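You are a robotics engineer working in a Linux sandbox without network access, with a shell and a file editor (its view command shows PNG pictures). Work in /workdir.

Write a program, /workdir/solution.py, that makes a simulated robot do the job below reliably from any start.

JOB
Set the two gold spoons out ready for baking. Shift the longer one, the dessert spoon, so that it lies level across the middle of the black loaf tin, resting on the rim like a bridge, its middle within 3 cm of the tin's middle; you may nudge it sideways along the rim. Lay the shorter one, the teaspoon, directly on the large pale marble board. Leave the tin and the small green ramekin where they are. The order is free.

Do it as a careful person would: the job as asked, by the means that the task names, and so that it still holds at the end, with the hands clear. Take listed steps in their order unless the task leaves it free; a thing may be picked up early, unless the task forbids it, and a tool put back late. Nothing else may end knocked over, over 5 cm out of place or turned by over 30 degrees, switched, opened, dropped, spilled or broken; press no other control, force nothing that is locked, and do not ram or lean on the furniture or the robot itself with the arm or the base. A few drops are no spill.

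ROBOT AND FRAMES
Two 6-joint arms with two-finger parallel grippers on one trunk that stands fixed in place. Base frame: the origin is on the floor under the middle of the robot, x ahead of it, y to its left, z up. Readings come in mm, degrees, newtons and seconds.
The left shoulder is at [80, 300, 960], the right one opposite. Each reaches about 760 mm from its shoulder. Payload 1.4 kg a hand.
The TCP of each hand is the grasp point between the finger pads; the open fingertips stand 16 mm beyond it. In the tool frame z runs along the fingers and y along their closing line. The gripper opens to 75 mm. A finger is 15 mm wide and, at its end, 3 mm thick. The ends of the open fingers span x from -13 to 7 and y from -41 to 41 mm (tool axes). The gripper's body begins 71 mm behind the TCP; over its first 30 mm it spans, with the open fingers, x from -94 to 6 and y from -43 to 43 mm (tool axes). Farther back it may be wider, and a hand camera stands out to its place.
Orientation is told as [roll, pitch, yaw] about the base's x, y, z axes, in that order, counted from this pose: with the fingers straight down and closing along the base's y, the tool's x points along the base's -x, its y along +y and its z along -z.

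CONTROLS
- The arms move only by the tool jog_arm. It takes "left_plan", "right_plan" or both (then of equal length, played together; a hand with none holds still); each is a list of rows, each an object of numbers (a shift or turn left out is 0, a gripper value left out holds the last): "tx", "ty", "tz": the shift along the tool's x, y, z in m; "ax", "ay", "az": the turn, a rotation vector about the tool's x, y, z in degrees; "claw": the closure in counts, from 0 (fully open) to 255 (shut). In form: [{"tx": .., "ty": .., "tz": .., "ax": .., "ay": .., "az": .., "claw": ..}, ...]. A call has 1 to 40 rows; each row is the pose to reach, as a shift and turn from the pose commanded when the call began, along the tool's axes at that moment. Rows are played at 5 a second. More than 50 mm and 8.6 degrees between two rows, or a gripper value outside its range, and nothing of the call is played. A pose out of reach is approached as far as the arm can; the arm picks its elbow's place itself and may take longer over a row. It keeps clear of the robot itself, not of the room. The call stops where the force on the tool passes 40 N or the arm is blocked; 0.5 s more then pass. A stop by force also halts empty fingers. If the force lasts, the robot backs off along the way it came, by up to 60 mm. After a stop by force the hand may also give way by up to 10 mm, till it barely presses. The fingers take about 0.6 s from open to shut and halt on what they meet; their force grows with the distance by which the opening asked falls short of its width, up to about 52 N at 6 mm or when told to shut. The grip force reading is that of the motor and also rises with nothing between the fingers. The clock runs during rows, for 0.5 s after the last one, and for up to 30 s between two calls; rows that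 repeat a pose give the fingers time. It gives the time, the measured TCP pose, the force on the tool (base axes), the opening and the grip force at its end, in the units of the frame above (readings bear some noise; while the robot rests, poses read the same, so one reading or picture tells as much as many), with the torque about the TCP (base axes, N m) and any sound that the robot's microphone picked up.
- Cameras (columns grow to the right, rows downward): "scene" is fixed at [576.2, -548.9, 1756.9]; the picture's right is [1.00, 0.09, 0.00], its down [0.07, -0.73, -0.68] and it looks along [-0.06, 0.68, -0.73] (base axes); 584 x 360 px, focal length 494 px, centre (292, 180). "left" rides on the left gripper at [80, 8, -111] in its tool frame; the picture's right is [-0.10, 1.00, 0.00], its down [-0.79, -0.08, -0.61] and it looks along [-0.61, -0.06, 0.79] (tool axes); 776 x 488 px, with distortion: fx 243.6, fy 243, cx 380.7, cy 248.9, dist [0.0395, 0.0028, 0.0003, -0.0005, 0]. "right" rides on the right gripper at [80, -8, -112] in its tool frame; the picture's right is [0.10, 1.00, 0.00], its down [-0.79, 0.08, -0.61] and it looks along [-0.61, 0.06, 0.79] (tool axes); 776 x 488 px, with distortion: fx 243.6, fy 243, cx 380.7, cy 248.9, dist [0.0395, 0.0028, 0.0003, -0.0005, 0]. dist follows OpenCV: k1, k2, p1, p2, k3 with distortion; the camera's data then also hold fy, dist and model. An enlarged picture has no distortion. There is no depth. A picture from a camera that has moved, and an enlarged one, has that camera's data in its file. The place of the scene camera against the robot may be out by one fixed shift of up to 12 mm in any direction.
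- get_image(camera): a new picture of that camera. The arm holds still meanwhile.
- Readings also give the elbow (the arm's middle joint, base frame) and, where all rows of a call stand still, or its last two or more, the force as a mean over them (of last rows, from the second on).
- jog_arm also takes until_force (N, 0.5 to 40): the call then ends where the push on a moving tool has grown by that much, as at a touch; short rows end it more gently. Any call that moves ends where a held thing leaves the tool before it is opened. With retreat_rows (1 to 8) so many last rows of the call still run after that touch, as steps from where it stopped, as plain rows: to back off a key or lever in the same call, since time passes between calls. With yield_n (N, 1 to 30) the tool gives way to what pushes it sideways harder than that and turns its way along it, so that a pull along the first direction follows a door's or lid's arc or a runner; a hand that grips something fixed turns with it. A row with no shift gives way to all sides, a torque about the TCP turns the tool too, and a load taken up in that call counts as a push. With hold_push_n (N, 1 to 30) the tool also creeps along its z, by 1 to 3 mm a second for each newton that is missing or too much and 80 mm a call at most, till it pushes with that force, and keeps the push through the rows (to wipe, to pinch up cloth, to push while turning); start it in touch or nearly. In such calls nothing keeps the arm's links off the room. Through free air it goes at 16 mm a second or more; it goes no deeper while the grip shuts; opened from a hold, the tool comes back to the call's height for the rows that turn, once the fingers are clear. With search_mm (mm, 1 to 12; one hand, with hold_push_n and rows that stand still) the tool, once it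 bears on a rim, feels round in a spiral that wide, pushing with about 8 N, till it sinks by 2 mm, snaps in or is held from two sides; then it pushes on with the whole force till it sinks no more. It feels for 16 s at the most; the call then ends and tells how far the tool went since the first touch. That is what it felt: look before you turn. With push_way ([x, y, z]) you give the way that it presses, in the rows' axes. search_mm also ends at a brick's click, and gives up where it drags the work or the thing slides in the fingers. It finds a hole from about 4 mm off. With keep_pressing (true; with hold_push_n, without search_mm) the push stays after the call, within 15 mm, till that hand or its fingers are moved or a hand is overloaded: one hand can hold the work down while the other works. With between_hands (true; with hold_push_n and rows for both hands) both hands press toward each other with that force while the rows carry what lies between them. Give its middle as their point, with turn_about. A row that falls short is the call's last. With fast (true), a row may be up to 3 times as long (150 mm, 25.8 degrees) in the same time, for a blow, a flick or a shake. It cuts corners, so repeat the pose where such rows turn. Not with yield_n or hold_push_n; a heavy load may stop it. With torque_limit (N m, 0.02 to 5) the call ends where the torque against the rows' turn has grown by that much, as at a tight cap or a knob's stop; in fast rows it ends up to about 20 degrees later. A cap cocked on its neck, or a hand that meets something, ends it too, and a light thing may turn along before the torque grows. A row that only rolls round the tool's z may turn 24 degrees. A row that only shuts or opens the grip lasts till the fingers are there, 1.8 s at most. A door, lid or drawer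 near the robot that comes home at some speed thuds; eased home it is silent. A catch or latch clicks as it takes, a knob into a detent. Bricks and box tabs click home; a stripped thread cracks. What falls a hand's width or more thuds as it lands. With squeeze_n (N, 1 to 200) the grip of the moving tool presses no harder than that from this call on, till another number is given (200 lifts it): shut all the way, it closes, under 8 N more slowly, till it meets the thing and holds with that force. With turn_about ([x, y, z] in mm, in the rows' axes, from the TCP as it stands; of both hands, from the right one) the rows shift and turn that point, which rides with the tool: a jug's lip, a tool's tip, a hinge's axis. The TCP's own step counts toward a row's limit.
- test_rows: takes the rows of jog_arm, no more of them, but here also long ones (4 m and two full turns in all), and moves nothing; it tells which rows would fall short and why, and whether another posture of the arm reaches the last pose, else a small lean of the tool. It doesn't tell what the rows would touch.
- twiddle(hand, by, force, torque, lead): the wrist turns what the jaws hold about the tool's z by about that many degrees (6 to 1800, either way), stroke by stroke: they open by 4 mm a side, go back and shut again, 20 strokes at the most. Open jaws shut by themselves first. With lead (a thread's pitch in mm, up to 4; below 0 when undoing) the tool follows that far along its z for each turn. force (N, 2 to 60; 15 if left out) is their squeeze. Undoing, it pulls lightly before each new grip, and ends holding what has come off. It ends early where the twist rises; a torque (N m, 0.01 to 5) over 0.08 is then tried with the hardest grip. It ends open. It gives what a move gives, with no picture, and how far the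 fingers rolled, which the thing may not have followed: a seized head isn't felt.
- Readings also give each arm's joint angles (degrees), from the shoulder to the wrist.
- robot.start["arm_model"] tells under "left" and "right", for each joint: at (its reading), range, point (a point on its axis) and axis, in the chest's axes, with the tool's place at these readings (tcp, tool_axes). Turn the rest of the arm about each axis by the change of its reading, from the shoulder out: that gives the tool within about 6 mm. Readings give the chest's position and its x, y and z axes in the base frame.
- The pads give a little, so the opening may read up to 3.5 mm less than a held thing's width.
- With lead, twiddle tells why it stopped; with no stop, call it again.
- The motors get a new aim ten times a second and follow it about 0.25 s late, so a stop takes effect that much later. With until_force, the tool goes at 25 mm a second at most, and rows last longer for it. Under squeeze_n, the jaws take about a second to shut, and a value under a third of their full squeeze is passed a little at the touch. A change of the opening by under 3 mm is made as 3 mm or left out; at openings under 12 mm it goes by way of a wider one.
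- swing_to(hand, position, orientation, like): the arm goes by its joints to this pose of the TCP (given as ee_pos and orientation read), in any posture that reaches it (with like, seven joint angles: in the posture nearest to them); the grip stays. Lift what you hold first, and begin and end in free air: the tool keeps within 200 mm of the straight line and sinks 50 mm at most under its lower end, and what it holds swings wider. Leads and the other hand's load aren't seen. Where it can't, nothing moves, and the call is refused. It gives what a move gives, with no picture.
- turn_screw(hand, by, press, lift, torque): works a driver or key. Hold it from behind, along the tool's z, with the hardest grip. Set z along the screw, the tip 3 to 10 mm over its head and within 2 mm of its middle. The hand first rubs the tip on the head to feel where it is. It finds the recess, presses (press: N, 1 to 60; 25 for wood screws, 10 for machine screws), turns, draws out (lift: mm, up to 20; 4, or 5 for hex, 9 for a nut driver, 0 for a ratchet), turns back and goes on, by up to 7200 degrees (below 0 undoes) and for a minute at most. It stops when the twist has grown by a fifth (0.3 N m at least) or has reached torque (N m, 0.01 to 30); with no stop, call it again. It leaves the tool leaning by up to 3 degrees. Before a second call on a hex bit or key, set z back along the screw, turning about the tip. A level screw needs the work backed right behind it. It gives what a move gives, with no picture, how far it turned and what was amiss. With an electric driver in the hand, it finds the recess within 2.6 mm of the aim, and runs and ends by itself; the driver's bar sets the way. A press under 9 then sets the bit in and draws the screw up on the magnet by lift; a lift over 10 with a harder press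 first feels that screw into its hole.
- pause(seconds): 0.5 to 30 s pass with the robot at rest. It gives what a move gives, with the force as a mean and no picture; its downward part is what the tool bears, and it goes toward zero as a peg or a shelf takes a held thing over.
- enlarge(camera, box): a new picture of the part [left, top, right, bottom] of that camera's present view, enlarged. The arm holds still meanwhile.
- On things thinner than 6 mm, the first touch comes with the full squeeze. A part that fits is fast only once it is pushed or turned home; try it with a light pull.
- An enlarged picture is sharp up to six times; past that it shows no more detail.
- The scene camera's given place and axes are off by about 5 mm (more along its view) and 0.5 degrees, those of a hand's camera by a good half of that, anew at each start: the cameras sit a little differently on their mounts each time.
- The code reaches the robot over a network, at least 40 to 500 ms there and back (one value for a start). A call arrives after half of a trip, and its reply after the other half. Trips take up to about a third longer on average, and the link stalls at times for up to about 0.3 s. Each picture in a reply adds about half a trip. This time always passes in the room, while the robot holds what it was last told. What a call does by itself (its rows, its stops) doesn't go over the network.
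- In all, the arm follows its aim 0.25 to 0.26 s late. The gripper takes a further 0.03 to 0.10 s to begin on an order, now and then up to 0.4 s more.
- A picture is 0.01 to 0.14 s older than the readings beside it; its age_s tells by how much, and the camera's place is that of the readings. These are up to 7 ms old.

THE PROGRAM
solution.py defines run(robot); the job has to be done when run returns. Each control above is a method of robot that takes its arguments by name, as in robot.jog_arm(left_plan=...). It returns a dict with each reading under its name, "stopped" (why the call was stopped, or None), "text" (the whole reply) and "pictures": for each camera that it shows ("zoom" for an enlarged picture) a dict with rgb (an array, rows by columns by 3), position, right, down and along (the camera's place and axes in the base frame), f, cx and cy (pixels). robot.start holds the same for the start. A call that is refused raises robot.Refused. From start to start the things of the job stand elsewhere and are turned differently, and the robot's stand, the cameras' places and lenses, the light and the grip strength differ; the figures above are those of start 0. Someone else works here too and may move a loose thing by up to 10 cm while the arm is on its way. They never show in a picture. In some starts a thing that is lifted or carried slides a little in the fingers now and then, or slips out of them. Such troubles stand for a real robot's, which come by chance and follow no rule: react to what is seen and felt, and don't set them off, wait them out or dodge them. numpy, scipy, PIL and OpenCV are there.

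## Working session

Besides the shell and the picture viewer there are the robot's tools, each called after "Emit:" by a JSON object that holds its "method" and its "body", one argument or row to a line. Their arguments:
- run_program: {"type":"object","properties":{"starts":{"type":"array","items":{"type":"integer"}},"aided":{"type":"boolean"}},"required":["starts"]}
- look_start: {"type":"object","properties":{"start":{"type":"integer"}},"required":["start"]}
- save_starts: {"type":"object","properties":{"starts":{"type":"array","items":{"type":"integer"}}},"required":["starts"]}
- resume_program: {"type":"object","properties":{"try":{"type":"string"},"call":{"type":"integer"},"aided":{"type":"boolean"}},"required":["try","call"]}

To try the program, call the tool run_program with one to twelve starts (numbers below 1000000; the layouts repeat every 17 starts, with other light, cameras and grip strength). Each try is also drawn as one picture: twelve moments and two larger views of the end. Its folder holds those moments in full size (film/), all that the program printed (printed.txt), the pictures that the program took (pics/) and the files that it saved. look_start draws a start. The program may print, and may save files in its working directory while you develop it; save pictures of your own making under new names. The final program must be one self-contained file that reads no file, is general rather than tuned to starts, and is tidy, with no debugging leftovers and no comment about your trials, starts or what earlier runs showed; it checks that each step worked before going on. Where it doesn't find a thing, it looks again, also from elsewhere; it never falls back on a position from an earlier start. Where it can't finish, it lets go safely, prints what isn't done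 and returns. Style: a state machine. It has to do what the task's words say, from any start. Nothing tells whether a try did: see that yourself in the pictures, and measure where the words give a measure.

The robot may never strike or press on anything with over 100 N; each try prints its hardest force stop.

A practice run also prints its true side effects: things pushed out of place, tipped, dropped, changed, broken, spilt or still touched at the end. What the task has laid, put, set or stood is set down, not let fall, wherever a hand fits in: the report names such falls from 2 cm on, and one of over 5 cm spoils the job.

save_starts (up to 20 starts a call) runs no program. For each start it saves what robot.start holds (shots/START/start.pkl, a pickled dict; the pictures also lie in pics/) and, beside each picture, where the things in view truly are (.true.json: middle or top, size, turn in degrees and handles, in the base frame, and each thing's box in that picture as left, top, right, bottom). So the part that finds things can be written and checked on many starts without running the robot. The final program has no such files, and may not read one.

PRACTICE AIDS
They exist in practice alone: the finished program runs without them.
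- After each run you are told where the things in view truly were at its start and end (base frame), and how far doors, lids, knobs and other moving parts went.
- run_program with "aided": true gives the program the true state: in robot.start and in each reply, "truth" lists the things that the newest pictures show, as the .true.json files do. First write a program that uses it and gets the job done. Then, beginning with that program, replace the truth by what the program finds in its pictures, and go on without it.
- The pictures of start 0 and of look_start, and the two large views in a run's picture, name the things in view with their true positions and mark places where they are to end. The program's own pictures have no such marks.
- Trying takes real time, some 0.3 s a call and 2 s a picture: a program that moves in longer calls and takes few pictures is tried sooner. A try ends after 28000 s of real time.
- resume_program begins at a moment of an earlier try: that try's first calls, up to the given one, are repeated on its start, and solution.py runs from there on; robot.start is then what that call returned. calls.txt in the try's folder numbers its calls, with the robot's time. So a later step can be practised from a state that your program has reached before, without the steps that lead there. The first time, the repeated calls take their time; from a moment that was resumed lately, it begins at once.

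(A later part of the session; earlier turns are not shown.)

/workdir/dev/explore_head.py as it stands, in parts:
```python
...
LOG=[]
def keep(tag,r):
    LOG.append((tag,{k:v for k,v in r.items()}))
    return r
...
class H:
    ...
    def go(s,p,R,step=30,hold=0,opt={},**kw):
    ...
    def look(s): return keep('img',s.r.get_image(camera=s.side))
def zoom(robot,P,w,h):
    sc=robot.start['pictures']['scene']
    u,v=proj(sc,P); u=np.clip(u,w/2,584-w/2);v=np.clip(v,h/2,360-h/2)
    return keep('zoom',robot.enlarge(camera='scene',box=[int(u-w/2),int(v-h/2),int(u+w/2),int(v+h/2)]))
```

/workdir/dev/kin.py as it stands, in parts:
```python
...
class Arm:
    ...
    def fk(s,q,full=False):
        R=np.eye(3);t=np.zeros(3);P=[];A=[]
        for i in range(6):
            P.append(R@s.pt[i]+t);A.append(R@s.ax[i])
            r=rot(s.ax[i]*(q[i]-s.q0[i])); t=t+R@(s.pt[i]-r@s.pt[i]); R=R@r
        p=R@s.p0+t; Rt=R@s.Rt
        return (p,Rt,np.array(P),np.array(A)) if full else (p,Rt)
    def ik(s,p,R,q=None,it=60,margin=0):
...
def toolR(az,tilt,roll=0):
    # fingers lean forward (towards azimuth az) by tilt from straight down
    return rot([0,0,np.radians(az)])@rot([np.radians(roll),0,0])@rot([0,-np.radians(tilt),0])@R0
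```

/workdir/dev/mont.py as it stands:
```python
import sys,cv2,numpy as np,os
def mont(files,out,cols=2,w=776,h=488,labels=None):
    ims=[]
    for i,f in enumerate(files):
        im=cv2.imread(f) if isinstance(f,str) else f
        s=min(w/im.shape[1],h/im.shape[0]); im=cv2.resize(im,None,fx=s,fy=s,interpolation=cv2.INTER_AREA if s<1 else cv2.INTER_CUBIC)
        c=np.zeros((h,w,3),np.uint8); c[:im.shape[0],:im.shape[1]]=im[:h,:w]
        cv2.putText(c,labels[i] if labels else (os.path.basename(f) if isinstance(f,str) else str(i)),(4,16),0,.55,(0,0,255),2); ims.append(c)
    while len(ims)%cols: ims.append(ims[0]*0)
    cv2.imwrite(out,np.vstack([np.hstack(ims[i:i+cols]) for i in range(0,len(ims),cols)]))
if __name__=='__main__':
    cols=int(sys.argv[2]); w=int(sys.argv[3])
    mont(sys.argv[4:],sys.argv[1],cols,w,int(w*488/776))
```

View /tmp/a.png

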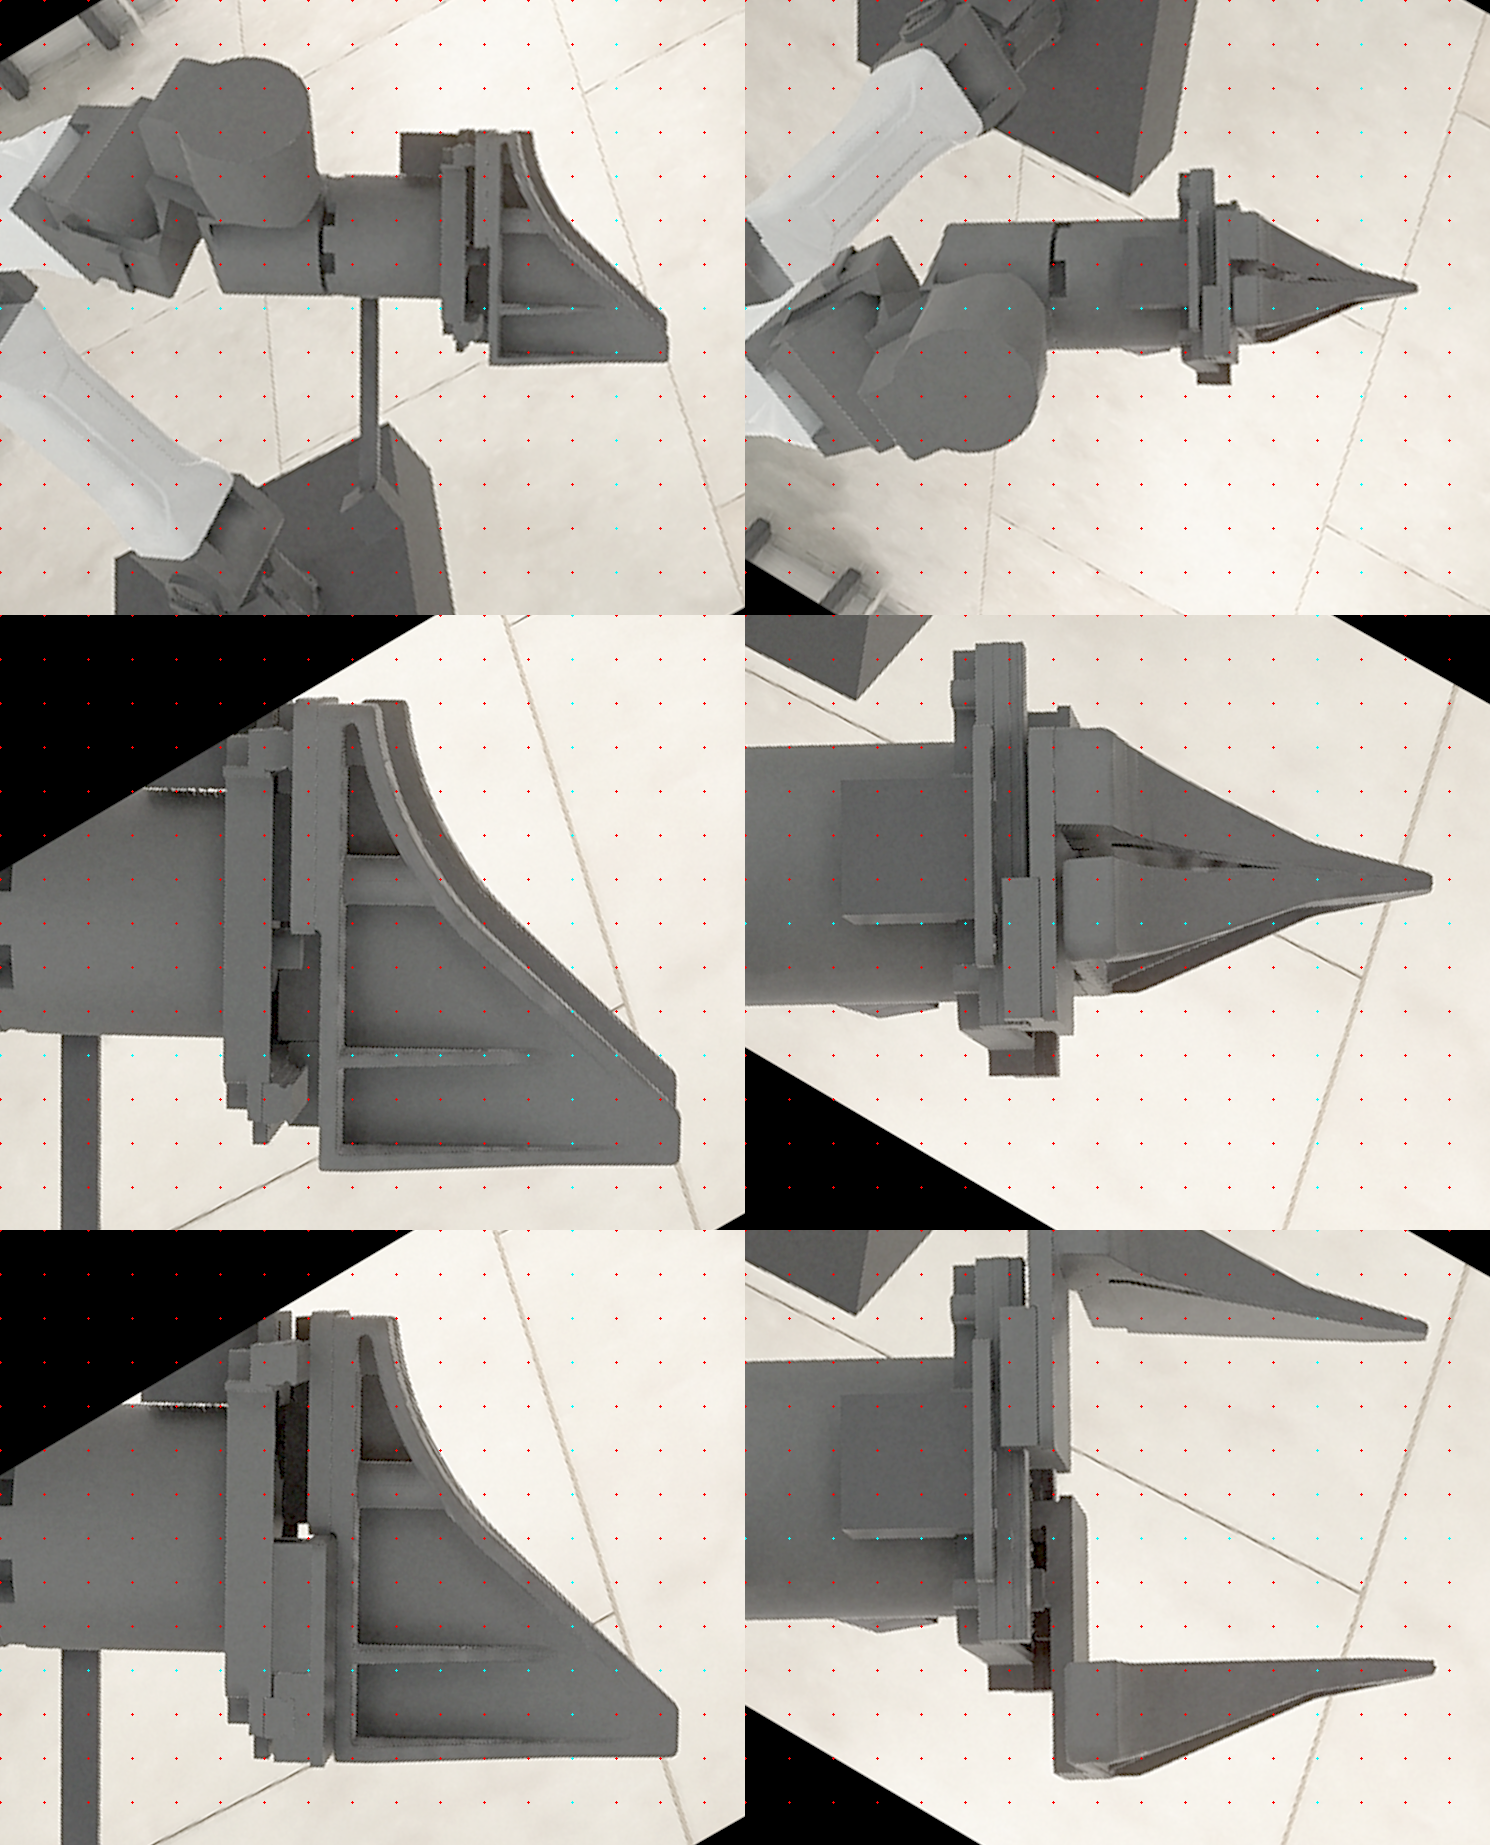

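```bash
cd /workdir; cat dev/kin.py dev/explore_head.py > solution.py; cat >> solution.py <<'EOF'
def jgo(h,p,R,**kw):
    q0,_=h.arm.ik(h.p,h.R); q1,e=h.arm.ik(np.array(p,float),R)
    n=int(max(2,np.ceil(np.degrees(np.abs(q1-q0)).max()/3)))
    rows=[]
    for i in range(1,n+1):
        pp,RR=h.arm.fk(q0+(q1-q0)*i/n)
        rows.append(dict(zip(('tx','ty','tz','ax','ay','az'),map(float,np.r_[h.R.T@(pp-h.p)/1000,np.degrees(Rot.from_matrix(h.R.T@RR).as_rotvec())])),**kw))
    r=keep('jog',h.r.jog_arm(**{h.side+'_plan':rows})); h.p,h.R=pp,RR
    if r['stopped'] or 'reach' in r['text']: print(r['text'])
def run(robot):
    st=robot.start; keep('start',st); T={o['name']:o for o in st['truth']}
    hs={k:H(robot,k) for k in('left','right')}
    mid=(np.array(T['loaf tin']['centre'])*.7+.3*np.array(T['ramekin']['centre']))
    sc=st['pictures']['scene']; s=sc['f']/np.linalg.norm(mid-sc['position'])
    zoom(robot,T['marble pastry board']['centre'],min(580,700*s),min(358,700*s*.616))
    zoom(robot,T['loaf tin']['centre'],480*s,480*s*.616)
    zoom(robot,T['teaspoon']['centre'],260*s,260*s*.616)
    az=(T['teaspoon']['yaw']+180)%180-90
    for name in('teaspoon','dessert spoon'):
        c=np.array(T[name]['centre']); best=None
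        for k,h in hs.items():
            for tilt in range(20,66,4):
                if h.arm.ik(c+[0,0,35],toolR(az,tilt),margin=.08)[1]<1:
                    if best is None or tilt<best[0]: best=(tilt,h)
                    break
        if best is None: continue
        tilt,h=best; tilt+=4; y=300 if h.side=='left' else -300
        d=np.array([np.cos(np.radians(az)),np.sin(np.radians(az)),0])
        h.go(h.p+[-30,0,110],toolR(0,10)); park=[300,y,1100]
        jgo(h,park,toolR(0,30)); h.look()
        jgo(h,c-90*d+[0,0,130],toolR(az,max(tilt,38)),claw=170); h.look()
        h.go(c-30*d+[0,0,75],toolR(az,tilt+3)); h.look()
        h.go(c+[0,0,45],toolR(az,tilt)); h.look()
        h.go(c+[0,0,37],toolR(az,tilt)); h.look()
        h.go(c-90*d+[0,0,130],toolR(az,max(tilt,38))); h.look()
        jgo(h,park,toolR(0,30),claw=0); jgo(h,[300,y,950],toolR(0,5))
    pickle.dump(LOG,open('log.pkl','wb'))
EOF
```

```text
(no output)
```

Emit:
{"method": "run_program", "body": {
  "starts": [1,2,3,4,5,8,9,10,11,12,15,16],
  "aided": true
}}

```text
start 1: the program crashed; ended at 17 s after 17 calls; force stops 0; side effects: none; picture: runs/005_start1/film.png
truly, at the start (base frame, mm): dessert spoon middle [604.0, -178.0, 999.0], turned 121.0 degrees; loaf tin middle [560.0, -106.0, 961.0], turned 121.0 degrees; teaspoon middle [466.0, 71.0, 972.0], turned 121.0 degrees; marble pastry board middle [596.0, 9.0, 918.0], turned 34.0 degrees; ramekin middle [466.0, 71.0, 947.0], turned 31.0 degrees; radio volume knob middle [700.0, 314.0, 1042.0], turned to 0.0 degrees (shut 0.0, open 210.0); radio middle [756.0, 291.0, 972.0], turned -27.0 degrees; radio cord middle [767.0, 370.0, 964.0]; dishwasher door middle [505.0, -82.0, 524.0], turned to 0.0 degrees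 (shut 0.0, open 88.0); radio tuning knob middle [807.0, 259.0, 1042.0], turned to 0.0 degrees (shut 0.0, open 240.0)
truly, at the end (base frame, mm): dessert spoon middle [604.0, -178.0, 999.0], turned 121.0 degrees; loaf tin middle [560.0, -106.0, 961.0], turned 121.0 degrees; teaspoon middle [466.0, 71.0, 972.0], turned 121.0 degrees; marble pastry board middle [596.0, 9.0, 918.0], turned 34.0 degrees; ramekin middle [466.0, 71.0, 947.0], turned 31.0 degrees; radio volume knob middle [700.0, 314.0, 1042.0], turned to 0.0 degrees (shut 0.0, open 210.0); radio middle [756.0, 291.0, 972.0], turned -27.0 degrees; radio tuning knob middle [807.0, 259.0, 1042.0], turned to 0.0 degrees (shut 0.0, open 240.0); dishwasher door middle [505.0, -82.0, 524.0], turned to 0.0 degrees (shut 0.0, open 88.0)
truly, parts that move: radio volume knob turns from 0 (shut) to 210 (open) degrees: 0 at the start, 0 to 0 on the way, 0 at the end; dishwasher door turns from 0 (shut) to 88 (open) degrees: 0 at the start, 0 to 0 on the way, 0 at the end; radio tuning knob turns from 0 (shut) to 240 (open) degrees: 0 at the start, 0 to 0 on the way, 0 at the end
1.9 ik 0.0 err [-1.3 -0.7 -3.4] [ 0.1  0.9 -0.2] F [2.4, 0.2, -0.3] None 75.0
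13.2 ik 0.0 err [ 0.5 -2.   4.1] [-0.7 -0.6 -0.3] F [4.8, -5.1, 4.8] None 25.1
14.2 ik 0.0 err [0.2 0.2 3.1] [-0.1 -0.5  0.1] F [-0.8, -1.2, 1.0] None 25.1
15.1 ik 0.0 err [ 1.4  0.2 -1.7] [ 0.3 -0.   0.1] F [6.7, -6.8, 5.2] None 25.1
16.6 ik 96.9 err [ 47.7  27.8 -56.6] [-1.2  0.7 -0.4] F [0.8, 0.3, 0.4] None 25.1
t: 16.6
left_ee_pos: [436.6, 52.4, 1045.4]
left_orientation: [-0.8, -36.8, 31.1]
left_force: [0.8, 0.3, 0.4]
left_torque: [-0.01, 0.03, -0.03]
left_grip_width: 25.1
left_grip_force: 0.1
left_joint angles: [41.1, 36.7, 0.0, 42.4, 87.1, 124.5, 67.6]
left_elbow: [194.0, 183.0, 1172.1]
left hand out of reach, approached as far as the arm can: row 3 (row 3: joint 4 at its end (1 is at the shoulder); short by 28.0 mm and 0.0 degrees)
right_ee_pos: [396.7, -301.3, 884.3]
right_orientation: [0.2, 0.2, 0.0]
right_force: [-0.8, -0.7, 0.3]
right_torque: [-0.03, -0.02, -0.01]
right_grip_width: 75.0
right_grip_force: 0.1
right_joint angles: [-0.3, 26.9, 0.0, 93.3, 60.0, 89.8, -0.2]
right_elbow: [199.0, -301.2, 1195.1]
left joints allow a turn about the tool's z of: [0.0, -50.0]
chest position: [0.1, 0.1, 960.0]
chest axes: [[1.0, 0.0, 0.0], [0.0, 1.0, 0.0], [0.0, 0.0, 1.0]]
Traceback (most recent call last):
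  File "solution.py", line 100, in run
    jgo(h,park,toolR(0,30),claw=0); jgo(h,[300,y,950],toolR(0,5))
    ~~~^^^^^^^^^^^^^^^^^^^^^^^^^^^
  File "solution.py", line 72, in jgo
    r=keep('jog',h.r.jog_arm(**{h.side+'_plan':rows})); h.p,h.R=pp,RR
                 ~~~~~~~~~~~^^^^^^^^^^^^^^^^^^^^^^^^^
Refused: row 1 steps farther than a row can; nothing moved

start 2: the program ran to its end; ended at 46 s after 33 calls; force stops 0; side effects: none; picture: runs/005_start2/film.png
truly, at the start (base frame, mm): dessert spoon middle [518.0, -97.0, 999.0], turned 82.0 degrees; loaf tin middle [530.0, -13.0, 961.0], turned 82.0 degrees; teaspoon middle [568.0, 184.0, 972.0], turned 82.0 degrees; marble pastry board middle [630.0, 54.0, 918.0], turned -5.0 degrees; ramekin middle [568.0, 184.0, 947.0], turned -8.0 degrees
truly, at the end (base frame, mm): dessert spoon middle [518.0, -97.0, 999.0], turned 82.0 degrees; loaf tin middle [530.0, -13.0, 961.0], turned 82.0 degrees; teaspoon middle [568.0, 184.0, 972.0], turned 82.0 degrees; marble pastry board middle [630.0, 54.0, 918.0], turned -5.0 degrees; ramekin middle [568.0, 184.0, 947.0], turned -8.0 degrees
truly, parts that move: radio volume knob turns from 0 (shut) to 210 (open) degrees: 0 at the start, 0 to 0 on the way, 0 at the end
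3.1 ik 0.0 err [ 0.4 -0.8 -4. ] [-0.1  1.  -0.2] F [5.7, 0.9, 1.3] None 75.0
11.2 ik 0.0 err [-4.4 -0.6  0.7] [-0.1  0.2  0.3] F [-7.3, 1.4, -3.8] None 25.3
12.8 ik 0.0 err [-0.7 -0.6  3.2] [-0.1 -0.8  0.2] F [-8.8, 1.3, -4.3] None 25.3
14.2 ik 0.0 err [-0.9 -0.6 -2.5] [0.1 0.2 0.2] F [6.8, -3.3, 3.3] None 25.3
16.3 ik 0.0 err [ 3.4  0.3 -0.9] [-0.  -0.1 -0.3] F [0.1, 1.2, -0.5] None 25.3
24.1 ik 0.0 err [ 0.2 -1.2 -3.8] [-0.1  0.6  0.1] F [-2.2, 1.5, -3.9] None 75.0
33.1 ik 0.0 err [-2.4 -0.3  6.7] [ 0.4 -0.5 -0.1] F [-4.3, -2.6, -1.5] None 25.5
34.8 ik 0.0 err [-3.  -0.8  1.5] [-0.1 -0.3 -0.4] F [-4.4, -1.7, -2.9] None 25.5
36.2 ik 0.0 err [-1.2  0.7 -1.2] [-0.3  0.1 -0. ] F [0.7, 2.1, 1.3] None 25.5
38.4 ik 0.0 err [ 2.2  0.5 -5.7] [0.1 0.9 0.4] F [-0.2, -1.8, -2.7] None 25.5

start 3: the program ran to its end; ended at 54 s after 33 calls; force stops 0; side effects: none; picture: runs/005_start3/film.png
truly, at the start (base frame, mm): dessert spoon middle [578.0, -72.0, 999.0], turned -60.0 degrees; loaf tin middle [621.0, -145.0, 961.0], turned -60.0 degrees; teaspoon middle [713.0, -323.0, 972.0], turned -60.0 degrees; marble pastry board middle [583.0, -260.0, 918.0], turned -147.0 degrees; dishwasher door middle [505.0, -365.0, 524.0], turned to 0.0 degrees (shut 0.0, open 88.0); ramekin middle [713.0, -323.0, 947.0], turned -150.0 degrees
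truly, at the end (base frame, mm): dessert spoon middle [578.0, -72.0, 999.0], turned -60.0 degrees; loaf tin middle [621.0, -145.0, 961.0], turned -60.0 degrees; teaspoon middle [713.0, -323.0, 972.0], turned -60.0 degrees; marble pastry board middle [583.0, -260.0, 918.0], turned -147.0 degrees; ramekin middle [713.0, -323.0, 947.0], turned -150.0 degrees
truly, parts that move: dishwasher door turns from 0 (shut) to 88 (open) degrees: 0 at the start, 0 to 0 on the way, 0 at the end; radio tuning knob turns from 0 (shut) to 240 (open) degrees: 0 at the start, 0 to 0 on the way, 0 at the end; radio volume knob turns from 0 (shut) to 210 (open) degrees: 0 at the start, 0 to 0 on the way, 0 at the end
4.1 ik 0.0 err [-0.1  2.4 -1.4] [0.1 0.6 0.1] F [0.3, 1.1, -1.6] None 75.0
13.9 ik 0.0 err [-0.9 -1.  10.3] [-0.2 -0.7 -0. ] F [0.1, -1.9, 2.7] None 25.0
16.1 ik 0.0 err [ 0.7 -1.4  5.8] [ 0.2 -0.9  0.2] F [-11.9, 2.0, -3.0] None 25.0
18.0 ik 0.0 err [ 0.8 -0.9  5.9] [ 0.3 -0.5  0.2] F [3.0, -0.8, 0.9] None 25.0
20.8 ik 0.0 err [ 5.1  1.9 -7.2] [ 0.1  0.4 -0.2] F [9.0, -2.7, 2.4] None 25.0
30.9 ik 0.0 err [-1.2 -0.2 -1.5] [ 0.1  0.7 -0.1] F [-1.6, -0.6, -4.1] None 74.6
39.9 ik 0.0 err [-1.9 -1.4  2.4] [-0.1  0.3 -0.1] F [1.5, -0.8, 2.1] None 24.8
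41.8 ik 0.0 err [ 0.7 -2.2  6.4] [ 0.5 -0.7 -0. ] F [-7.7, -4.0, -5.1] None 24.8
43.7 ik 0.0 err [ 1.2 -2.  -2. ] [ 0.   0.6 -0. ] F [3.5, 0.5, 2.1] None 24.8
46.5 ik 0.0 err [ 2.4  1.5 -8.3] [-0.2  1.  -0.3] F [2.3, 0.6, -1.0] None 24.8

start 4: the program crashed; ended at 16 s after 17 calls; force stops 0; side effects: none; picture: runs/005_start4/film.png
truly, at the start (base frame, mm): dessert spoon middle [600.0, -152.0, 999.0], turned 125.0 degrees; loaf tin middle [551.0, -82.0, 961.0], turned 125.0 degrees; teaspoon middle [445.0, 88.0, 972.0], turned 125.0 degrees; marble pastry board middle [579.0, 35.0, 918.0], turned 38.0 degrees; ramekin middle [445.0, 88.0, 947.0], turned 35.0 degrees; radio volume knob middle [700.0, 314.0, 1042.0], turned to 0.0 degrees (shut 0.0, open 210.0); dishwasher door middle [505.0, -82.0, 524.0], turned to 0.0 degrees (shut 0.0, open 88.0)
truly, at the end (base frame, mm): dessert spoon middle [600.0, -152.0, 999.0], turned 125.0 degrees; loaf tin middle [551.0, -82.0, 961.0], turned 125.0 degrees; teaspoon middle [445.0, 88.0, 972.0], turned 125.0 degrees; marble pastry board middle [579.0, 35.0, 918.0], turned 38.0 degrees; ramekin middle [445.0, 88.0, 947.0], turned 35.0 degrees; radio volume knob middle [700.0, 314.0, 1042.0], turned to 0.0 degrees (shut 0.0, open 210.0); radio middle [756.0, 291.0, 972.0], turned -27.0 degrees; radio tuning knob middle [807.0, 259.0, 1042.0], turned to 0.0 degrees (shut 0.0, open 240.0); dishwasher door middle [505.0, -82.0, 524.0], turned to 0.0 degrees (shut 0.0, open 88.0)
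truly, parts that move: radio volume knob turns from 0 (shut) to 210 (open) degrees: 0 at the start, 0 to 0 on the way, 0 at the end; dishwasher door turns from 0 (shut) to 88 (open) degrees: 0 at the start, 0 to 0 on the way, 0 at the end; radio tuning knob turns from 0 (shut) to 240 (open) degrees: 0 at the start, 0 to 0 on the way, 0 at the end
2.2 ik 0.0 err [ 0.  -0.3 -2.2] [-0.1  0.5 -0.1] F [-1.3, 0.9, -3.3] None 74.9
12.2 ik 6.8 err [-0.1  2.3  5.3] [-0.6 -1.2 -0. ] F [1.7, -4.2, 4.0] None 25.1
13.5 ik 0.0 err [-0.5  1.4  5.7] [ 0.1 -0.9  0.3] F [-4.6, 3.5, -1.2] None 25.1
14.5 ik 0.0 err [0.1 0.6 2.1] [ 0.4 -0.4  0.4] F [2.0, -2.5, 1.7] None 25.1
16.0 ik 160.5 err [ 44.7  30.  -61.9] [-2.3  3.2 -0.5] F [1.2, -0.9, 0.2] None 25.1
t: 16.0
left_ee_pos: [416.0, 66.4, 1040.1]
left_orientation: [-0.1, -34.0, 34.6]
left_force: [1.2, -0.9, 0.2]
left_torque: [-0.01, 0.05, -0.02]
left_grip_width: 25.1
left_grip_force: 0.0
left_joint angles: [40.7, 31.9, 0.0, 50.6, 87.6, 122.7, 72.4]
left_elbow: [181.1, 196.1, 1184.2]
left hand out of reach, approached as far as the arm can: row 3 (row 3: joint 4 at its end (1 is at the shoulder); short by 28.0 mm and 1.0 degrees)
right_ee_pos: [397.2, -301.7, 884.2]
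right_orientation: [0.0, 0.0, 0.1]
right_force: [-0.1, -0.2, -0.4]
right_torque: [0.0, 0.01, 0.02]
right_grip_width: 74.9
right_grip_force: 0.0
right_joint angles: [-0.3, 26.8, 0.0, 93.3, 59.9, 90.0, -0.3]
right_elbow: [199.1, -301.1, 1196.1]
left joints allow a turn about the tool's z of: [0.0, -40.0]
chest position: [-0.1, -0.0, 960.3]
chest axes: [[1.0, 0.0, 0.0], [0.0, 1.0, 0.0], [0.0, 0.0, 1.0]]
Traceback (most recent call last):
  File "solution.py", line 100, in run
    jgo(h,park,toolR(0,30),claw=0); jgo(h,[300,y,950],toolR(0,5))
    ~~~^^^^^^^^^^^^^^^^^^^^^^^^^^^
  File "solution.py", line 72, in jgo
    r=keep('jog',h.r.jog_arm(**{h.side+'_plan':rows})); h.p,h.R=pp,RR
                 ~~~~~~~~~~~^^^^^^^^^^^^^^^^^^^^^^^^^
Refused: row 1 steps farther than a row can; nothing moved

start 5: the program ran to its end; ended at 42 s after 33 calls; force stops 0; side effects: none; picture: runs/005_start5/film.png
truly, at the start (base frame, mm): dessert spoon middle [556.0, -26.0, 999.0], turned 89.0 degrees; loaf tin middle [557.0, 59.0, 961.0], turned 89.0 degrees; teaspoon middle [572.0, 259.0, 972.0], turned 89.0 degrees; marble pastry board middle [649.0, 137.0, 918.0], turned 2.0 degrees; ramekin middle [572.0, 259.0, 947.0], turned -1.0 degrees
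truly, at the end (base frame, mm): dessert spoon middle [556.0, -26.0, 999.0], turned 89.0 degrees; loaf tin middle [557.0, 59.0, 961.0], turned 89.0 degrees; teaspoon middle [572.0, 259.0, 972.0], turned 89.0 degrees; marble pastry board middle [649.0, 137.0, 918.0], turned 2.0 degrees; ramekin middle [572.0, 259.0, 947.0], turned -1.0 degrees
truly, parts that move: radio volume knob turns from 0 (shut) to 210 (open) degrees: 0 at the start, 0 to 0 on the way, 0 at the end
2.5 ik 0.0 err [ 0.4  0.4 -4.8] [-0.2  0.7 -0.1] F [1.4, 0.0, -1.3] None 75.1
9.7 ik 0.0 err [-2.3 -1.3  2.5] [-0.2 -0.2 -0.2] F [-10.4, 0.7, -5.7] None 25.2
11.0 ik 0.0 err [-1.2 -2.4  2.9] [ 0.1 -0.7 -0.1] F [-12.5, 0.6, -4.9] None 25.2
12.2 ik 0.0 err [-0.9 -1.8  3.6] [ 0.2 -0.3 -0.1] F [1.2, -0.7, 1.7] None 25.2
14.1 ik 0.0 err [ 4.3  1.2 -2.9] [ 0.1  0.1 -0.1] F [3.0, 0.5, 0.2] None 25.2
21.4 ik 0.0 err [ 1.3  0.3 -4.8] [0.1 0.6 0. ] F [2.5, -1.7, -0.3] None 75.1
29.9 ik 0.0 err [-1.7 -0.4  5.4] [ 0.4 -0.5 -0.4] F [1.2, 2.8, 2.9] None 25.2
31.3 ik 0.0 err [-1.1  1.2  0. ] [ 0.1 -0.2 -0.3] F [-0.6, -0.7, -0.8] None 25.2
32.4 ik 0.0 err [-0.4  1.3 -4.1] [-0.3  0.4 -0.4] F [4.1, 3.7, 1.9] None 25.2
34.4 ik 0.0 err [ 2.5  0.9 -5. ] [-0.4  0.7  0.3] F [-1.6, -2.2, -3.8] None 25.2

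start 8: the program ran to its end; ended at 35 s after 33 calls; force stops 0; side effects: none; picture: runs/005_start8/film.png
truly, at the start (base frame, mm): dessert spoon middle [528.0, -200.0, 999.0], turned 82.0 degrees; loaf tin middle [539.0, -116.0, 961.0], turned 82.0 degrees; teaspoon middle [576.0, 81.0, 972.0], turned 82.0 degrees; marble pastry board middle [639.0, -49.0, 918.0], turned -5.0 degrees; ramekin middle [576.0, 81.0, 947.0], turned -8.0 degrees
truly, at the end (base frame, mm): dessert spoon middle [528.0, -200.0, 999.0], turned 82.0 degrees; loaf tin middle [539.0, -116.0, 961.0], turned 82.0 degrees; teaspoon middle [576.0, 81.0, 972.0], turned 82.0 degrees; marble pastry board middle [639.0, -49.0, 918.0], turned -5.0 degrees; ramekin middle [576.0, 81.0, 947.0], turned -8.0 degrees
truly, parts that move: radio volume knob turns from 0 (shut) to 210 (open) degrees: 0 at the start, 0 to 0 on the way, 0 at the end; radio tuning knob turns from 0 (shut) to 240 (open) degrees: 0 at the start, 0 to 0 on the way, 0 at the end
2.0 ik 0.0 err [ 1.   0.3 -3.6] [0.1 0.7 0.1] F [-1.4, 0.0, -2.1] None 75.0
9.7 ik 0.0 err [-2.7 -0.6  4.2] [-0.2 -0.2  0.2] F [-6.6, 2.9, -3.3] None 25.1
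10.8 ik 0.0 err [-0.6 -1.   3.8] [ 0.1 -0.5  0.2] F [-7.2, 4.2, -4.0] None 25.1
11.7 ik 0.0 err [ 0.  -1.4 -0.3] [ 0.3 -0.1  0.2] F [1.9, -1.2, 1.2] None 25.1
13.3 ik 0.0 err [ 3.3  0.9 -6.8] [ 0.4  1.  -0.3] F [2.2, -0.5, -1.7] None 25.1
20.6 ik 0.0 err [-0.6  0.4 -3.7] [-0.1  0.5  0.3] F [0.2, 0.8, -2.9] None 75.0
26.8 ik 0.0 err [-1.8 -0.5  2.9] [ 0.  -0.4 -0.1] F [-9.5, -2.7, -7.0] None 25.3
27.8 ik 0.0 err [-2.   0.5  2.2] [-0.1 -0.4 -0.3] F [-11.9, -1.4, -6.8] None 25.3
28.7 ik 0.0 err [ 0.1  0.4 -3.5] [-0.3  0.2 -0.3] F [5.2, 1.6, 3.2] None 25.3
30.4 ik 0.0 err [ 3.1  0.8 -3.5] [0.  0.1 0.1] F [6.7, 2.3, 5.0] None 25.3

start 9: the program ran to its end; ended at 40 s after 33 calls; force stops 0; side effects: none; picture: runs/005_start9/film.png
truly, at the start (base frame, mm): dessert spoon middle [621.0, -116.0, 999.0], turned 105.0 degrees; loaf tin middle [598.0, -34.0, 961.0], turned 105.0 degrees; teaspoon middle [554.0, 161.0, 972.0], turned 106.0 degrees; marble pastry board middle [663.0, 67.0, 918.0], turned 18.0 degrees; ramekin middle [554.0, 161.0, 947.0], turned 16.0 degrees
truly, at the end (base frame, mm): dessert spoon middle [621.0, -116.0, 999.0], turned 105.0 degrees; loaf tin middle [598.0, -34.0, 961.0], turned 105.0 degrees; teaspoon middle [554.0, 161.0, 972.0], turned 106.0 degrees; marble pastry board middle [663.0, 67.0, 918.0], turned 18.0 degrees; ramekin middle [554.0, 161.0, 947.0], turned 16.0 degrees
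truly, parts that move: radio volume knob turns from 0 (shut) to 210 (open) degrees: 0 at the start, 0 to 0 on the way, 0 at the end; radio tuning knob turns from 0 (shut) to 240 (open) degrees: 0 at the start, 0 to 0 on the way, 0 at the end
2.2 ik 0.0 err [ 1.3  0.3 -5. ] [-0.2  0.8 -0.1] F [-0.8, -0.2, -2.9] None 74.9
10.5 ik 0.0 err [-2.3 -1.4  3.8] [ 0.2 -0.6  0.3] F [-9.2, 4.4, -5.4] None 25.1
11.7 ik 0.0 err [-2.6 -2.   4. ] [-0.2 -0.8  0.2] F [-9.4, 2.6, -5.7] None 25.1
12.8 ik 0.0 err [-1.6 -0.8 -3.4] [0.2 0.3 0.2] F [5.4, -1.3, 1.6] None 25.1
14.6 ik 0.0 err [ 3.3  0.1 -6.5] [ 0.4  1.1 -0.5] F [-2.4, 3.4, -5.0] None 25.1
22.6 ik 0.0 err [-0.7  0.6 -2.6] [-0.1  0.5  0.2] F [0.1, -1.1, -3.1] None 74.9
29.8 ik 0.0 err [-2.9 -1.4  7.5] [ 0.3 -0.5 -0.3] F [5.3, 1.9, 4.3] None 25.1
31.0 ik 0.0 err [-0.7 -0.9  3.7] [ 0.4 -0.6 -0.4] F [-10.0, -1.5, -4.2] None 25.1
32.1 ik 0.0 err [-0.5 -0.8 -5.4] [ 0.   0.4 -0.4] F [13.1, 5.0, 4.4] None 25.1
33.9 ik 0.0 err [  2.8  -0.8 -10.4] [-0.2  1.  -0. ] F [1.0, -0.5, -1.4] None 25.1

start 10: the program ran to its end; ended at 46 s after 33 calls; force stops 0; side effects: none; picture: runs/005_start10/film.png
truly, at the start (base frame, mm): dessert spoon middle [528.0, -10.0, 999.0], turned 76.0 degrees; loaf tin middle [548.0, 73.0, 961.0], turned 76.0 degrees; teaspoon middle [605.0, 265.0, 972.0], turned 77.0 degrees; marble pastry board middle [654.0, 130.0, 918.0], turned -10.0 degrees; ramekin middle [604.0, 265.0, 947.0], turned -14.0 degrees; dishwasher door middle [549.0, 85.0, 524.0], turned to 0.0 degrees (shut 0.0, open 88.0)
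truly, at the end (base frame, mm): dessert spoon middle [528.0, -10.0, 999.0], turned 76.0 degrees; loaf tin middle [548.0, 73.0, 961.0], turned 76.0 degrees; teaspoon middle [605.0, 265.0, 972.0], turned 77.0 degrees; marble pastry board middle [654.0, 130.0, 918.0], turned -10.0 degrees; ramekin middle [604.0, 265.0, 947.0], turned -14.0 degrees
truly, parts that move: dishwasher door turns from 0 (shut) to 88 (open) degrees: 0 at the start, 0 to 0 on the way, 0 at the end; radio volume knob turns from 0 (shut) to 210 (open) degrees: 0 at the start, 0 to 0 on the way, 0 at the end; radio tuning knob turns from 0 (shut) to 240 (open) degrees: 0 at the start, 0 to 0 on the way, 0 at the end
3.4 ik 0.0 err [-0.7 -0.2 -4.2] [0.1 0.8 0. ] F [4.1, -0.9, 0.7] None 75.0
11.8 ik 0.0 err [-2.8  1.2  3.4] [-0.   0.2 -0.3] F [-8.2, 1.3, -3.5] None 25.4
13.3 ik 0.0 err [-2.2 -0.1  4.6] [-0.1 -0.4 -0.2] F [-10.2, 1.6, -4.4] None 25.4
14.7 ik 0.0 err [-1.3 -0.3 -0.5] [-0.1  0.3 -0.2] F [4.8, -0.3, 2.5] None 25.4
16.8 ik 0.0 err [ 2.3 -1.  -6.2] [-0.1  0.8  0. ] F [-2.7, -0.1, -5.8] None 25.4
25.0 ik 0.0 err [-1.1  0.1 -3.5] [-0.1  0.7 -0.1] F [-3.0, -0.2, -4.3] None 75.0
33.4 ik 0.0 err [-2.   2.2  8.1] [-0.2 -0.4  0.1] F [-1.9, 0.2, 0.8] None 25.4
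34.9 ik 0.0 err [-2.9  1.8  3.1] [-0.  -0.5  0.1] F [-11.0, 7.3, -6.1] None 25.4
36.3 ik 0.0 err [-1.7  0.9 -0.1] [ 0.3 -0.2  0.1] F [3.7, -3.8, 2.5] None 25.4
38.5 ik 0.0 err [  3.5  -0.7 -10.8] [ 0.4  0.8 -0.3] F [3.7, -1.8, -0.3] None 25.4

start 11: the program ran to its end; ended at 45 s after 33 calls; force stops 0; side effects: none; picture: runs/005_start11/film.png
truly, at the start (base frame, mm): dessert spoon middle [607.0, -39.0, 999.0], turned 94.0 degrees; loaf tin middle [600.0, 45.0, 961.0], turned 94.0 degrees; teaspoon middle [595.0, 246.0, 972.0], turned 94.0 degrees; marble pastry board middle [684.0, 132.0, 918.0], turned 7.0 degrees; ramekin middle [595.0, 246.0, 947.0], turned 4.0 degrees
truly, at the end (base frame, mm): dessert spoon middle [607.0, -39.0, 999.0], turned 94.0 degrees; loaf tin middle [600.0, 45.0, 961.0], turned 94.0 degrees; teaspoon middle [595.0, 246.0, 972.0], turned 94.0 degrees; marble pastry board middle [684.0, 132.0, 918.0], turned 7.0 degrees; ramekin middle [595.0, 246.0, 947.0], turned 4.0 degrees
truly, parts that move: radio volume knob turns from 0 (shut) to 210 (open) degrees: 0 at the start, 0 to 0 on the way, 0 at the end; radio tuning knob turns from 0 (shut) to 240 (open) degrees: 0 at the start, 0 to 0 on the way, 0 at the end
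3.1 ik 0.0 err [-0.1 -0.4 -4.3] [-0.1  0.8 -0. ] F [3.6, 0.7, 1.1] None 75.0
11.5 ik 0.0 err [-1.8 -1.3  2.5] [-0.1 -0.1 -0. ] F [5.6, -1.9, 3.0] None 25.5
13.1 ik 0.0 err [-1.7 -1.5  5.3] [-0.1 -0.7  0.2] F [-12.2, 1.8, -5.0] None 25.5
14.5 ik 0.0 err [-0.9 -1.2  2.4] [-0.1 -0.1  0.1] F [3.1, -0.5, 2.1] None 25.5
16.8 ik 0.0 err [ 3.5  0.6 -2.5] [-0.3 -0.2 -0.2] F [5.0, -0.4, 3.2] None 25.5
25.1 ik 0.0 err [-1.2  0.  -3. ] [-0.2  0.5 -0. ] F [0.0, 0.8, -2.4] None 75.0
33.3 ik 0.0 err [-1.7  0.5  7.5] [ 0.3 -0.5 -0.2] F [-1.9, -0.6, 2.3] None 25.2
34.9 ik 0.0 err [-2.2  0.1  2.8] [-0.2 -0.2 -0.1] F [-2.4, -1.5, 0.1] None 25.2
36.3 ik 0.0 err [-1.   0.6  3.8] [-0.1 -0.2 -0.1] F [5.5, 3.7, 3.3] None 25.2
38.5 ik 0.0 err [ 2.4  2.  -9.9] [-0.9  0.9  0.1] F [-5.9, -5.0, -5.8] None 25.2

start 12: the program ran to its end; ended at 28 s after 18 calls; force stops 0; side effects: none; picture: runs/005_start12/film.png
truly, at the start (base frame, mm): dessert spoon middle [694.0, 57.0, 999.0], turned 135.0 degrees; loaf tin middle [634.0, 117.0, 961.0], turned 135.0 degrees; teaspoon middle [500.0, 266.0, 972.0], turned 135.0 degrees; marble pastry board middle [641.0, 237.0, 918.0], turned 48.0 degrees; ramekin middle [500.0, 266.0, 947.0], turned 45.0 degrees; dishwasher start button middle [720.0, 1.0, 871.0], slid to -0.0 (shut 0.0, open 2.0)
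truly, at the end (base frame, mm): dessert spoon middle [694.0, 57.0, 999.0], turned 135.0 degrees; loaf tin middle [634.0, 117.0, 961.0], turned 135.0 degrees; teaspoon middle [500.0, 266.0, 972.0], turned 135.0 degrees; marble pastry board middle [641.0, 237.0, 918.0], turned 48.0 degrees; ramekin middle [500.0, 266.0, 947.0], turned 45.0 degrees; dishwasher start button middle [720.0, 1.0, 871.0], slid to -0.0 (shut 0.0, open 2.0)
truly, parts that move: dishwasher start button slides from 0 (shut) to 2 (open) mm: -0 at the start, -0 to -0 on the way, -0 at the end; radio volume knob turns from 0 (shut) to 210 (open) degrees: 0 at the start, 0 to 0 on the way, 0 at the end; radio tuning knob turns from 0 (shut) to 240 (open) degrees: 0 at the start, 0 to 0 on the way, 0 at the end
3.4 ik 0.0 err [-2.2 -3.  -3.2] [0. 1. 0.] F [2.4, 1.1, -0.1] None 75.0
13.6 ik 0.0 err [-2.8 -0.9  2.9] [ 0.2 -0.3  0.3] F [2.9, -1.4, 2.7] None 25.1
15.5 ik 0.0 err [-3.7 -1.3  1.6] [0.3 0.2 0.1] F [-4.4, -0.2, -1.8] None 25.1
17.0 ik 0.0 err [-0.3 -1.4  0. ] [0.4 0.1 0.1] F [9.8, -2.5, 4.9] None 25.1
19.4 ik 16.8 err [  7.5  -1.2 -15.5] [-1.   0.7 -0.5] F [-2.0, 3.0, -3.5] None 25.1
t: 19.4
left_ee_pos: [443.9, 201.2, 1086.5]
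left_orientation: [-0.3, -36.8, 44.7]
left_force: [-2.0, 3.0, -3.5]
left_torque: [-0.11, -0.04, -0.07]
left_grip_width: 25.1
left_grip_force: 0.1
left_joint angles: [23.0, 22.4, 0.0, 54.7, 86.7, 123.6, 62.8]
left_elbow: [171.0, 253.1, 1204.1]
left hand out of reach, approached as far as the arm can: row 5 (row 5: joint 4 at its end (1 is at the shoulder); short by 10.0 mm and 1.0 degrees)
right_ee_pos: [394.3, -301.4, 884.7]
right_orientation: [0.4, 0.7, -0.2]
right_force: [0.6, 0.2, 0.1]
right_torque: [0.03, -0.02, -0.01]
right_grip_width: 75.0
right_grip_force: 0.1
right_joint angles: [-0.4, 26.8, 0.0, 93.3, 60.6, 89.6, -0.3]
right_elbow: [198.9, -301.1, 1196.2]
left joints allow a turn about the tool's z of: [0.0, -50.0]
chest position: [0.1, -0.0, 959.8]
chest axes: [[1.0, 0.0, 0.0], [0.0, 1.0, 0.0], [0.0, 0.0, 1.0]]

start 15: the program ran to its end; ended at 46 s after 33 calls; force stops 0; side effects: none; picture: runs/005_start15/film.png
truly, at the start (base frame, mm): dessert spoon middle [639.0, -176.0, 999.0], turned 125.0 degrees; loaf tin middle [589.0, -107.0, 961.0], turned 125.0 degrees; teaspoon middle [481.0, 62.0, 972.0], turned 126.0 degrees; marble pastry board middle [616.0, 11.0, 918.0], turned 39.0 degrees; ramekin middle [481.0, 62.0, 947.0], turned 35.0 degrees; radio volume knob middle [770.0, 314.0, 1042.0], turned to 0.0 degrees (shut 0.0, open 210.0); radio middle [827.0, 291.0, 972.0], turned -27.0 degrees
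truly, at the end (base frame, mm): dessert spoon middle [639.0, -176.0, 999.0], turned 125.0 degrees; loaf tin middle [589.0, -107.0, 961.0], turned 125.0 degrees; teaspoon middle [481.0, 62.0, 972.0], turned 126.0 degrees; marble pastry board middle [616.0, 11.0, 918.0], turned 39.0 degrees; ramekin middle [481.0, 62.0, 947.0], turned 35.0 degrees; radio volume knob middle [770.0, 314.0, 1042.0], turned to 0.0 degrees (shut 0.0, open 210.0); radio middle [827.0, 291.0, 972.0], turned -27.0 degrees
truly, parts that move: radio volume knob turns from 0 (shut) to 210 (open) degrees: 0 at the start, 0 to 0 on the way, 0 at the end; radio tuning knob turns from 0 (shut) to 240 (open) degrees: 0 at the start, 0 to 0 on the way, 0 at the end
3.0 ik 0.0 err [-1.1 -0.8 -5.6] [-0.3  0.9  0.1] F [-1.5, -0.8, -3.6] None 75.0
11.7 ik 0.0 err [-3.1 -0.2  6.7] [ 0.2 -0.1  0. ] F [-2.9, -3.0, -0.5] None 25.1
13.4 ik 0.0 err [-2.6 -0.9  3.6] [ 0.1 -0.5 -0.2] F [-10.5, -7.6, -5.9] None 25.1
14.9 ik 0.0 err [-2.1  0.2  4.4] [ 0.  -0.5 -0.2] F [1.1, 1.8, 2.0] None 25.1
17.3 ik 0.0 err [ 2.3  2.2 -6.1] [-0.7  0.6  0.4] F [-0.6, -0.5, -2.1] None 25.1
25.7 ik 0.0 err [-0.4  0.4 -3.7] [0.1 0.7 0.1] F [0.5, 0.6, -3.6] None 74.7
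33.8 ik 0.0 err [-1.9 -2.5  5. ] [ 0.  -0.3  0.2] F [7.0, -0.8, 4.6] None 25.1
35.5 ik 0.0 err [-2.6 -2.1  3.5] [ 0.3 -0.4  0.1] F [-9.5, -1.4, -4.4] None 25.1
36.9 ik 0.0 err [ 0.  -1.5  4.1] [ 0.2 -0.4  0.1] F [-5.3, -1.0, -1.7] None 25.1
39.2 ik 0.0 err [ 4.4 -0.2 -8.7] [-0.2  0.9 -0.2] F [-0.5, 1.2, -3.1] None 25.1

start 16: the program ran to its end; ended at 38 s after 33 calls; force stops 0; side effects: none; picture: runs/005_start16/film.png
truly, at the start (base frame, mm): dessert spoon middle [495.0, 12.0, 999.0], turned -43.0 degrees; loaf tin middle [558.0, -45.0, 961.0], turned -43.0 degrees; teaspoon middle [698.0, -188.0, 972.0], turned -43.0 degrees; marble pastry board middle [556.0, -165.0, 918.0], turned -130.0 degrees; ramekin middle [698.0, -188.0, 947.0], turned -132.0 degrees; dishwasher door middle [505.0, -294.0, 524.0], turned to 0.0 degrees (shut 0.0, open 88.0)
truly, at the end (base frame, mm): dessert spoon middle [495.0, 12.0, 999.0], turned -43.0 degrees; loaf tin middle [558.0, -45.0, 961.0], turned -43.0 degrees; teaspoon middle [698.0, -188.0, 972.0], turned -43.0 degrees; marble pastry board middle [556.0, -165.0, 918.0], turned -130.0 degrees; ramekin middle [698.0, -188.0, 947.0], turned -132.0 degrees
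truly, parts that move: dishwasher door turns from 0 (shut) to 88 (open) degrees: 0 at the start, 0 to 0 on the way, 0 at the end; radio tuning knob turns from 0 (shut) to 240 (open) degrees: 0 at the start, 0 to 0 on the way, 0 at the end; radio volume knob turns from 0 (shut) to 210 (open) degrees: 0 at the start, 0 to 0 on the way, 0 at the end
2.3 ik 0.0 err [-1.7 -0.3 -3.7] [-0.2  0.7  0.3] F [-2.2, 0.4, -3.8] None 75.0
10.1 ik 0.0 err [ 0.4 -0.2  1.6] [0.1 0.2 0.3] F [-14.3, 0.1, -4.0] None 25.1
11.2 ik 0.0 err [-0.6 -0.5  2.5] [ 0.3 -0.7 -0. ] F [-7.7, -0.6, -1.6] None 25.1
12.1 ik 0.0 err [0.7 0.  8.3] [ 0.3 -0.7 -0. ] F [-1.2, -0.7, 0.7] None 25.1
13.7 ik 0.0 err [  0.3  -0.9 -13.1] [ 0.1  1.3 -0.4] F [-4.4, 1.8, -4.4] None 25.1
22.1 ik 0.0 err [ 1.4  0.3 -1.6] [-0.   0.8  0.3] F [-0.3, -2.4, -4.5] None 74.5
28.6 ik 0.0 err [-0.2 -2.5  6.2] [ 0.4 -0.6  0.1] F [4.0, 2.7, 4.8] None 24.6
29.9 ik 0.0 err [ 0.7 -0.2  1.6] [ 0.4 -0.6  0.2] F [-9.2, -6.8, -6.2] None 24.6
30.8 ik 0.0 err [ 0.1 -0.4 -5.1] [-0.5  0.5  0.1] F [7.4, 3.2, 3.2] None 24.6
32.5 ik 0.0 err [ 1.2  0.  -5.4] [-0.5  0.6 -0.2] F [-0.9, -0.6, -3.4] None 24.6
```

```bash
cd /workdir; python3 dev/mont.py /tmp/a.png 3 584 $(for s in 1 2 3 4 5 8 9 10 11 12 15 16; do ls runs/005_start$s/pics/*zoom.png | head -1; done)
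```

```text
(no output)
```

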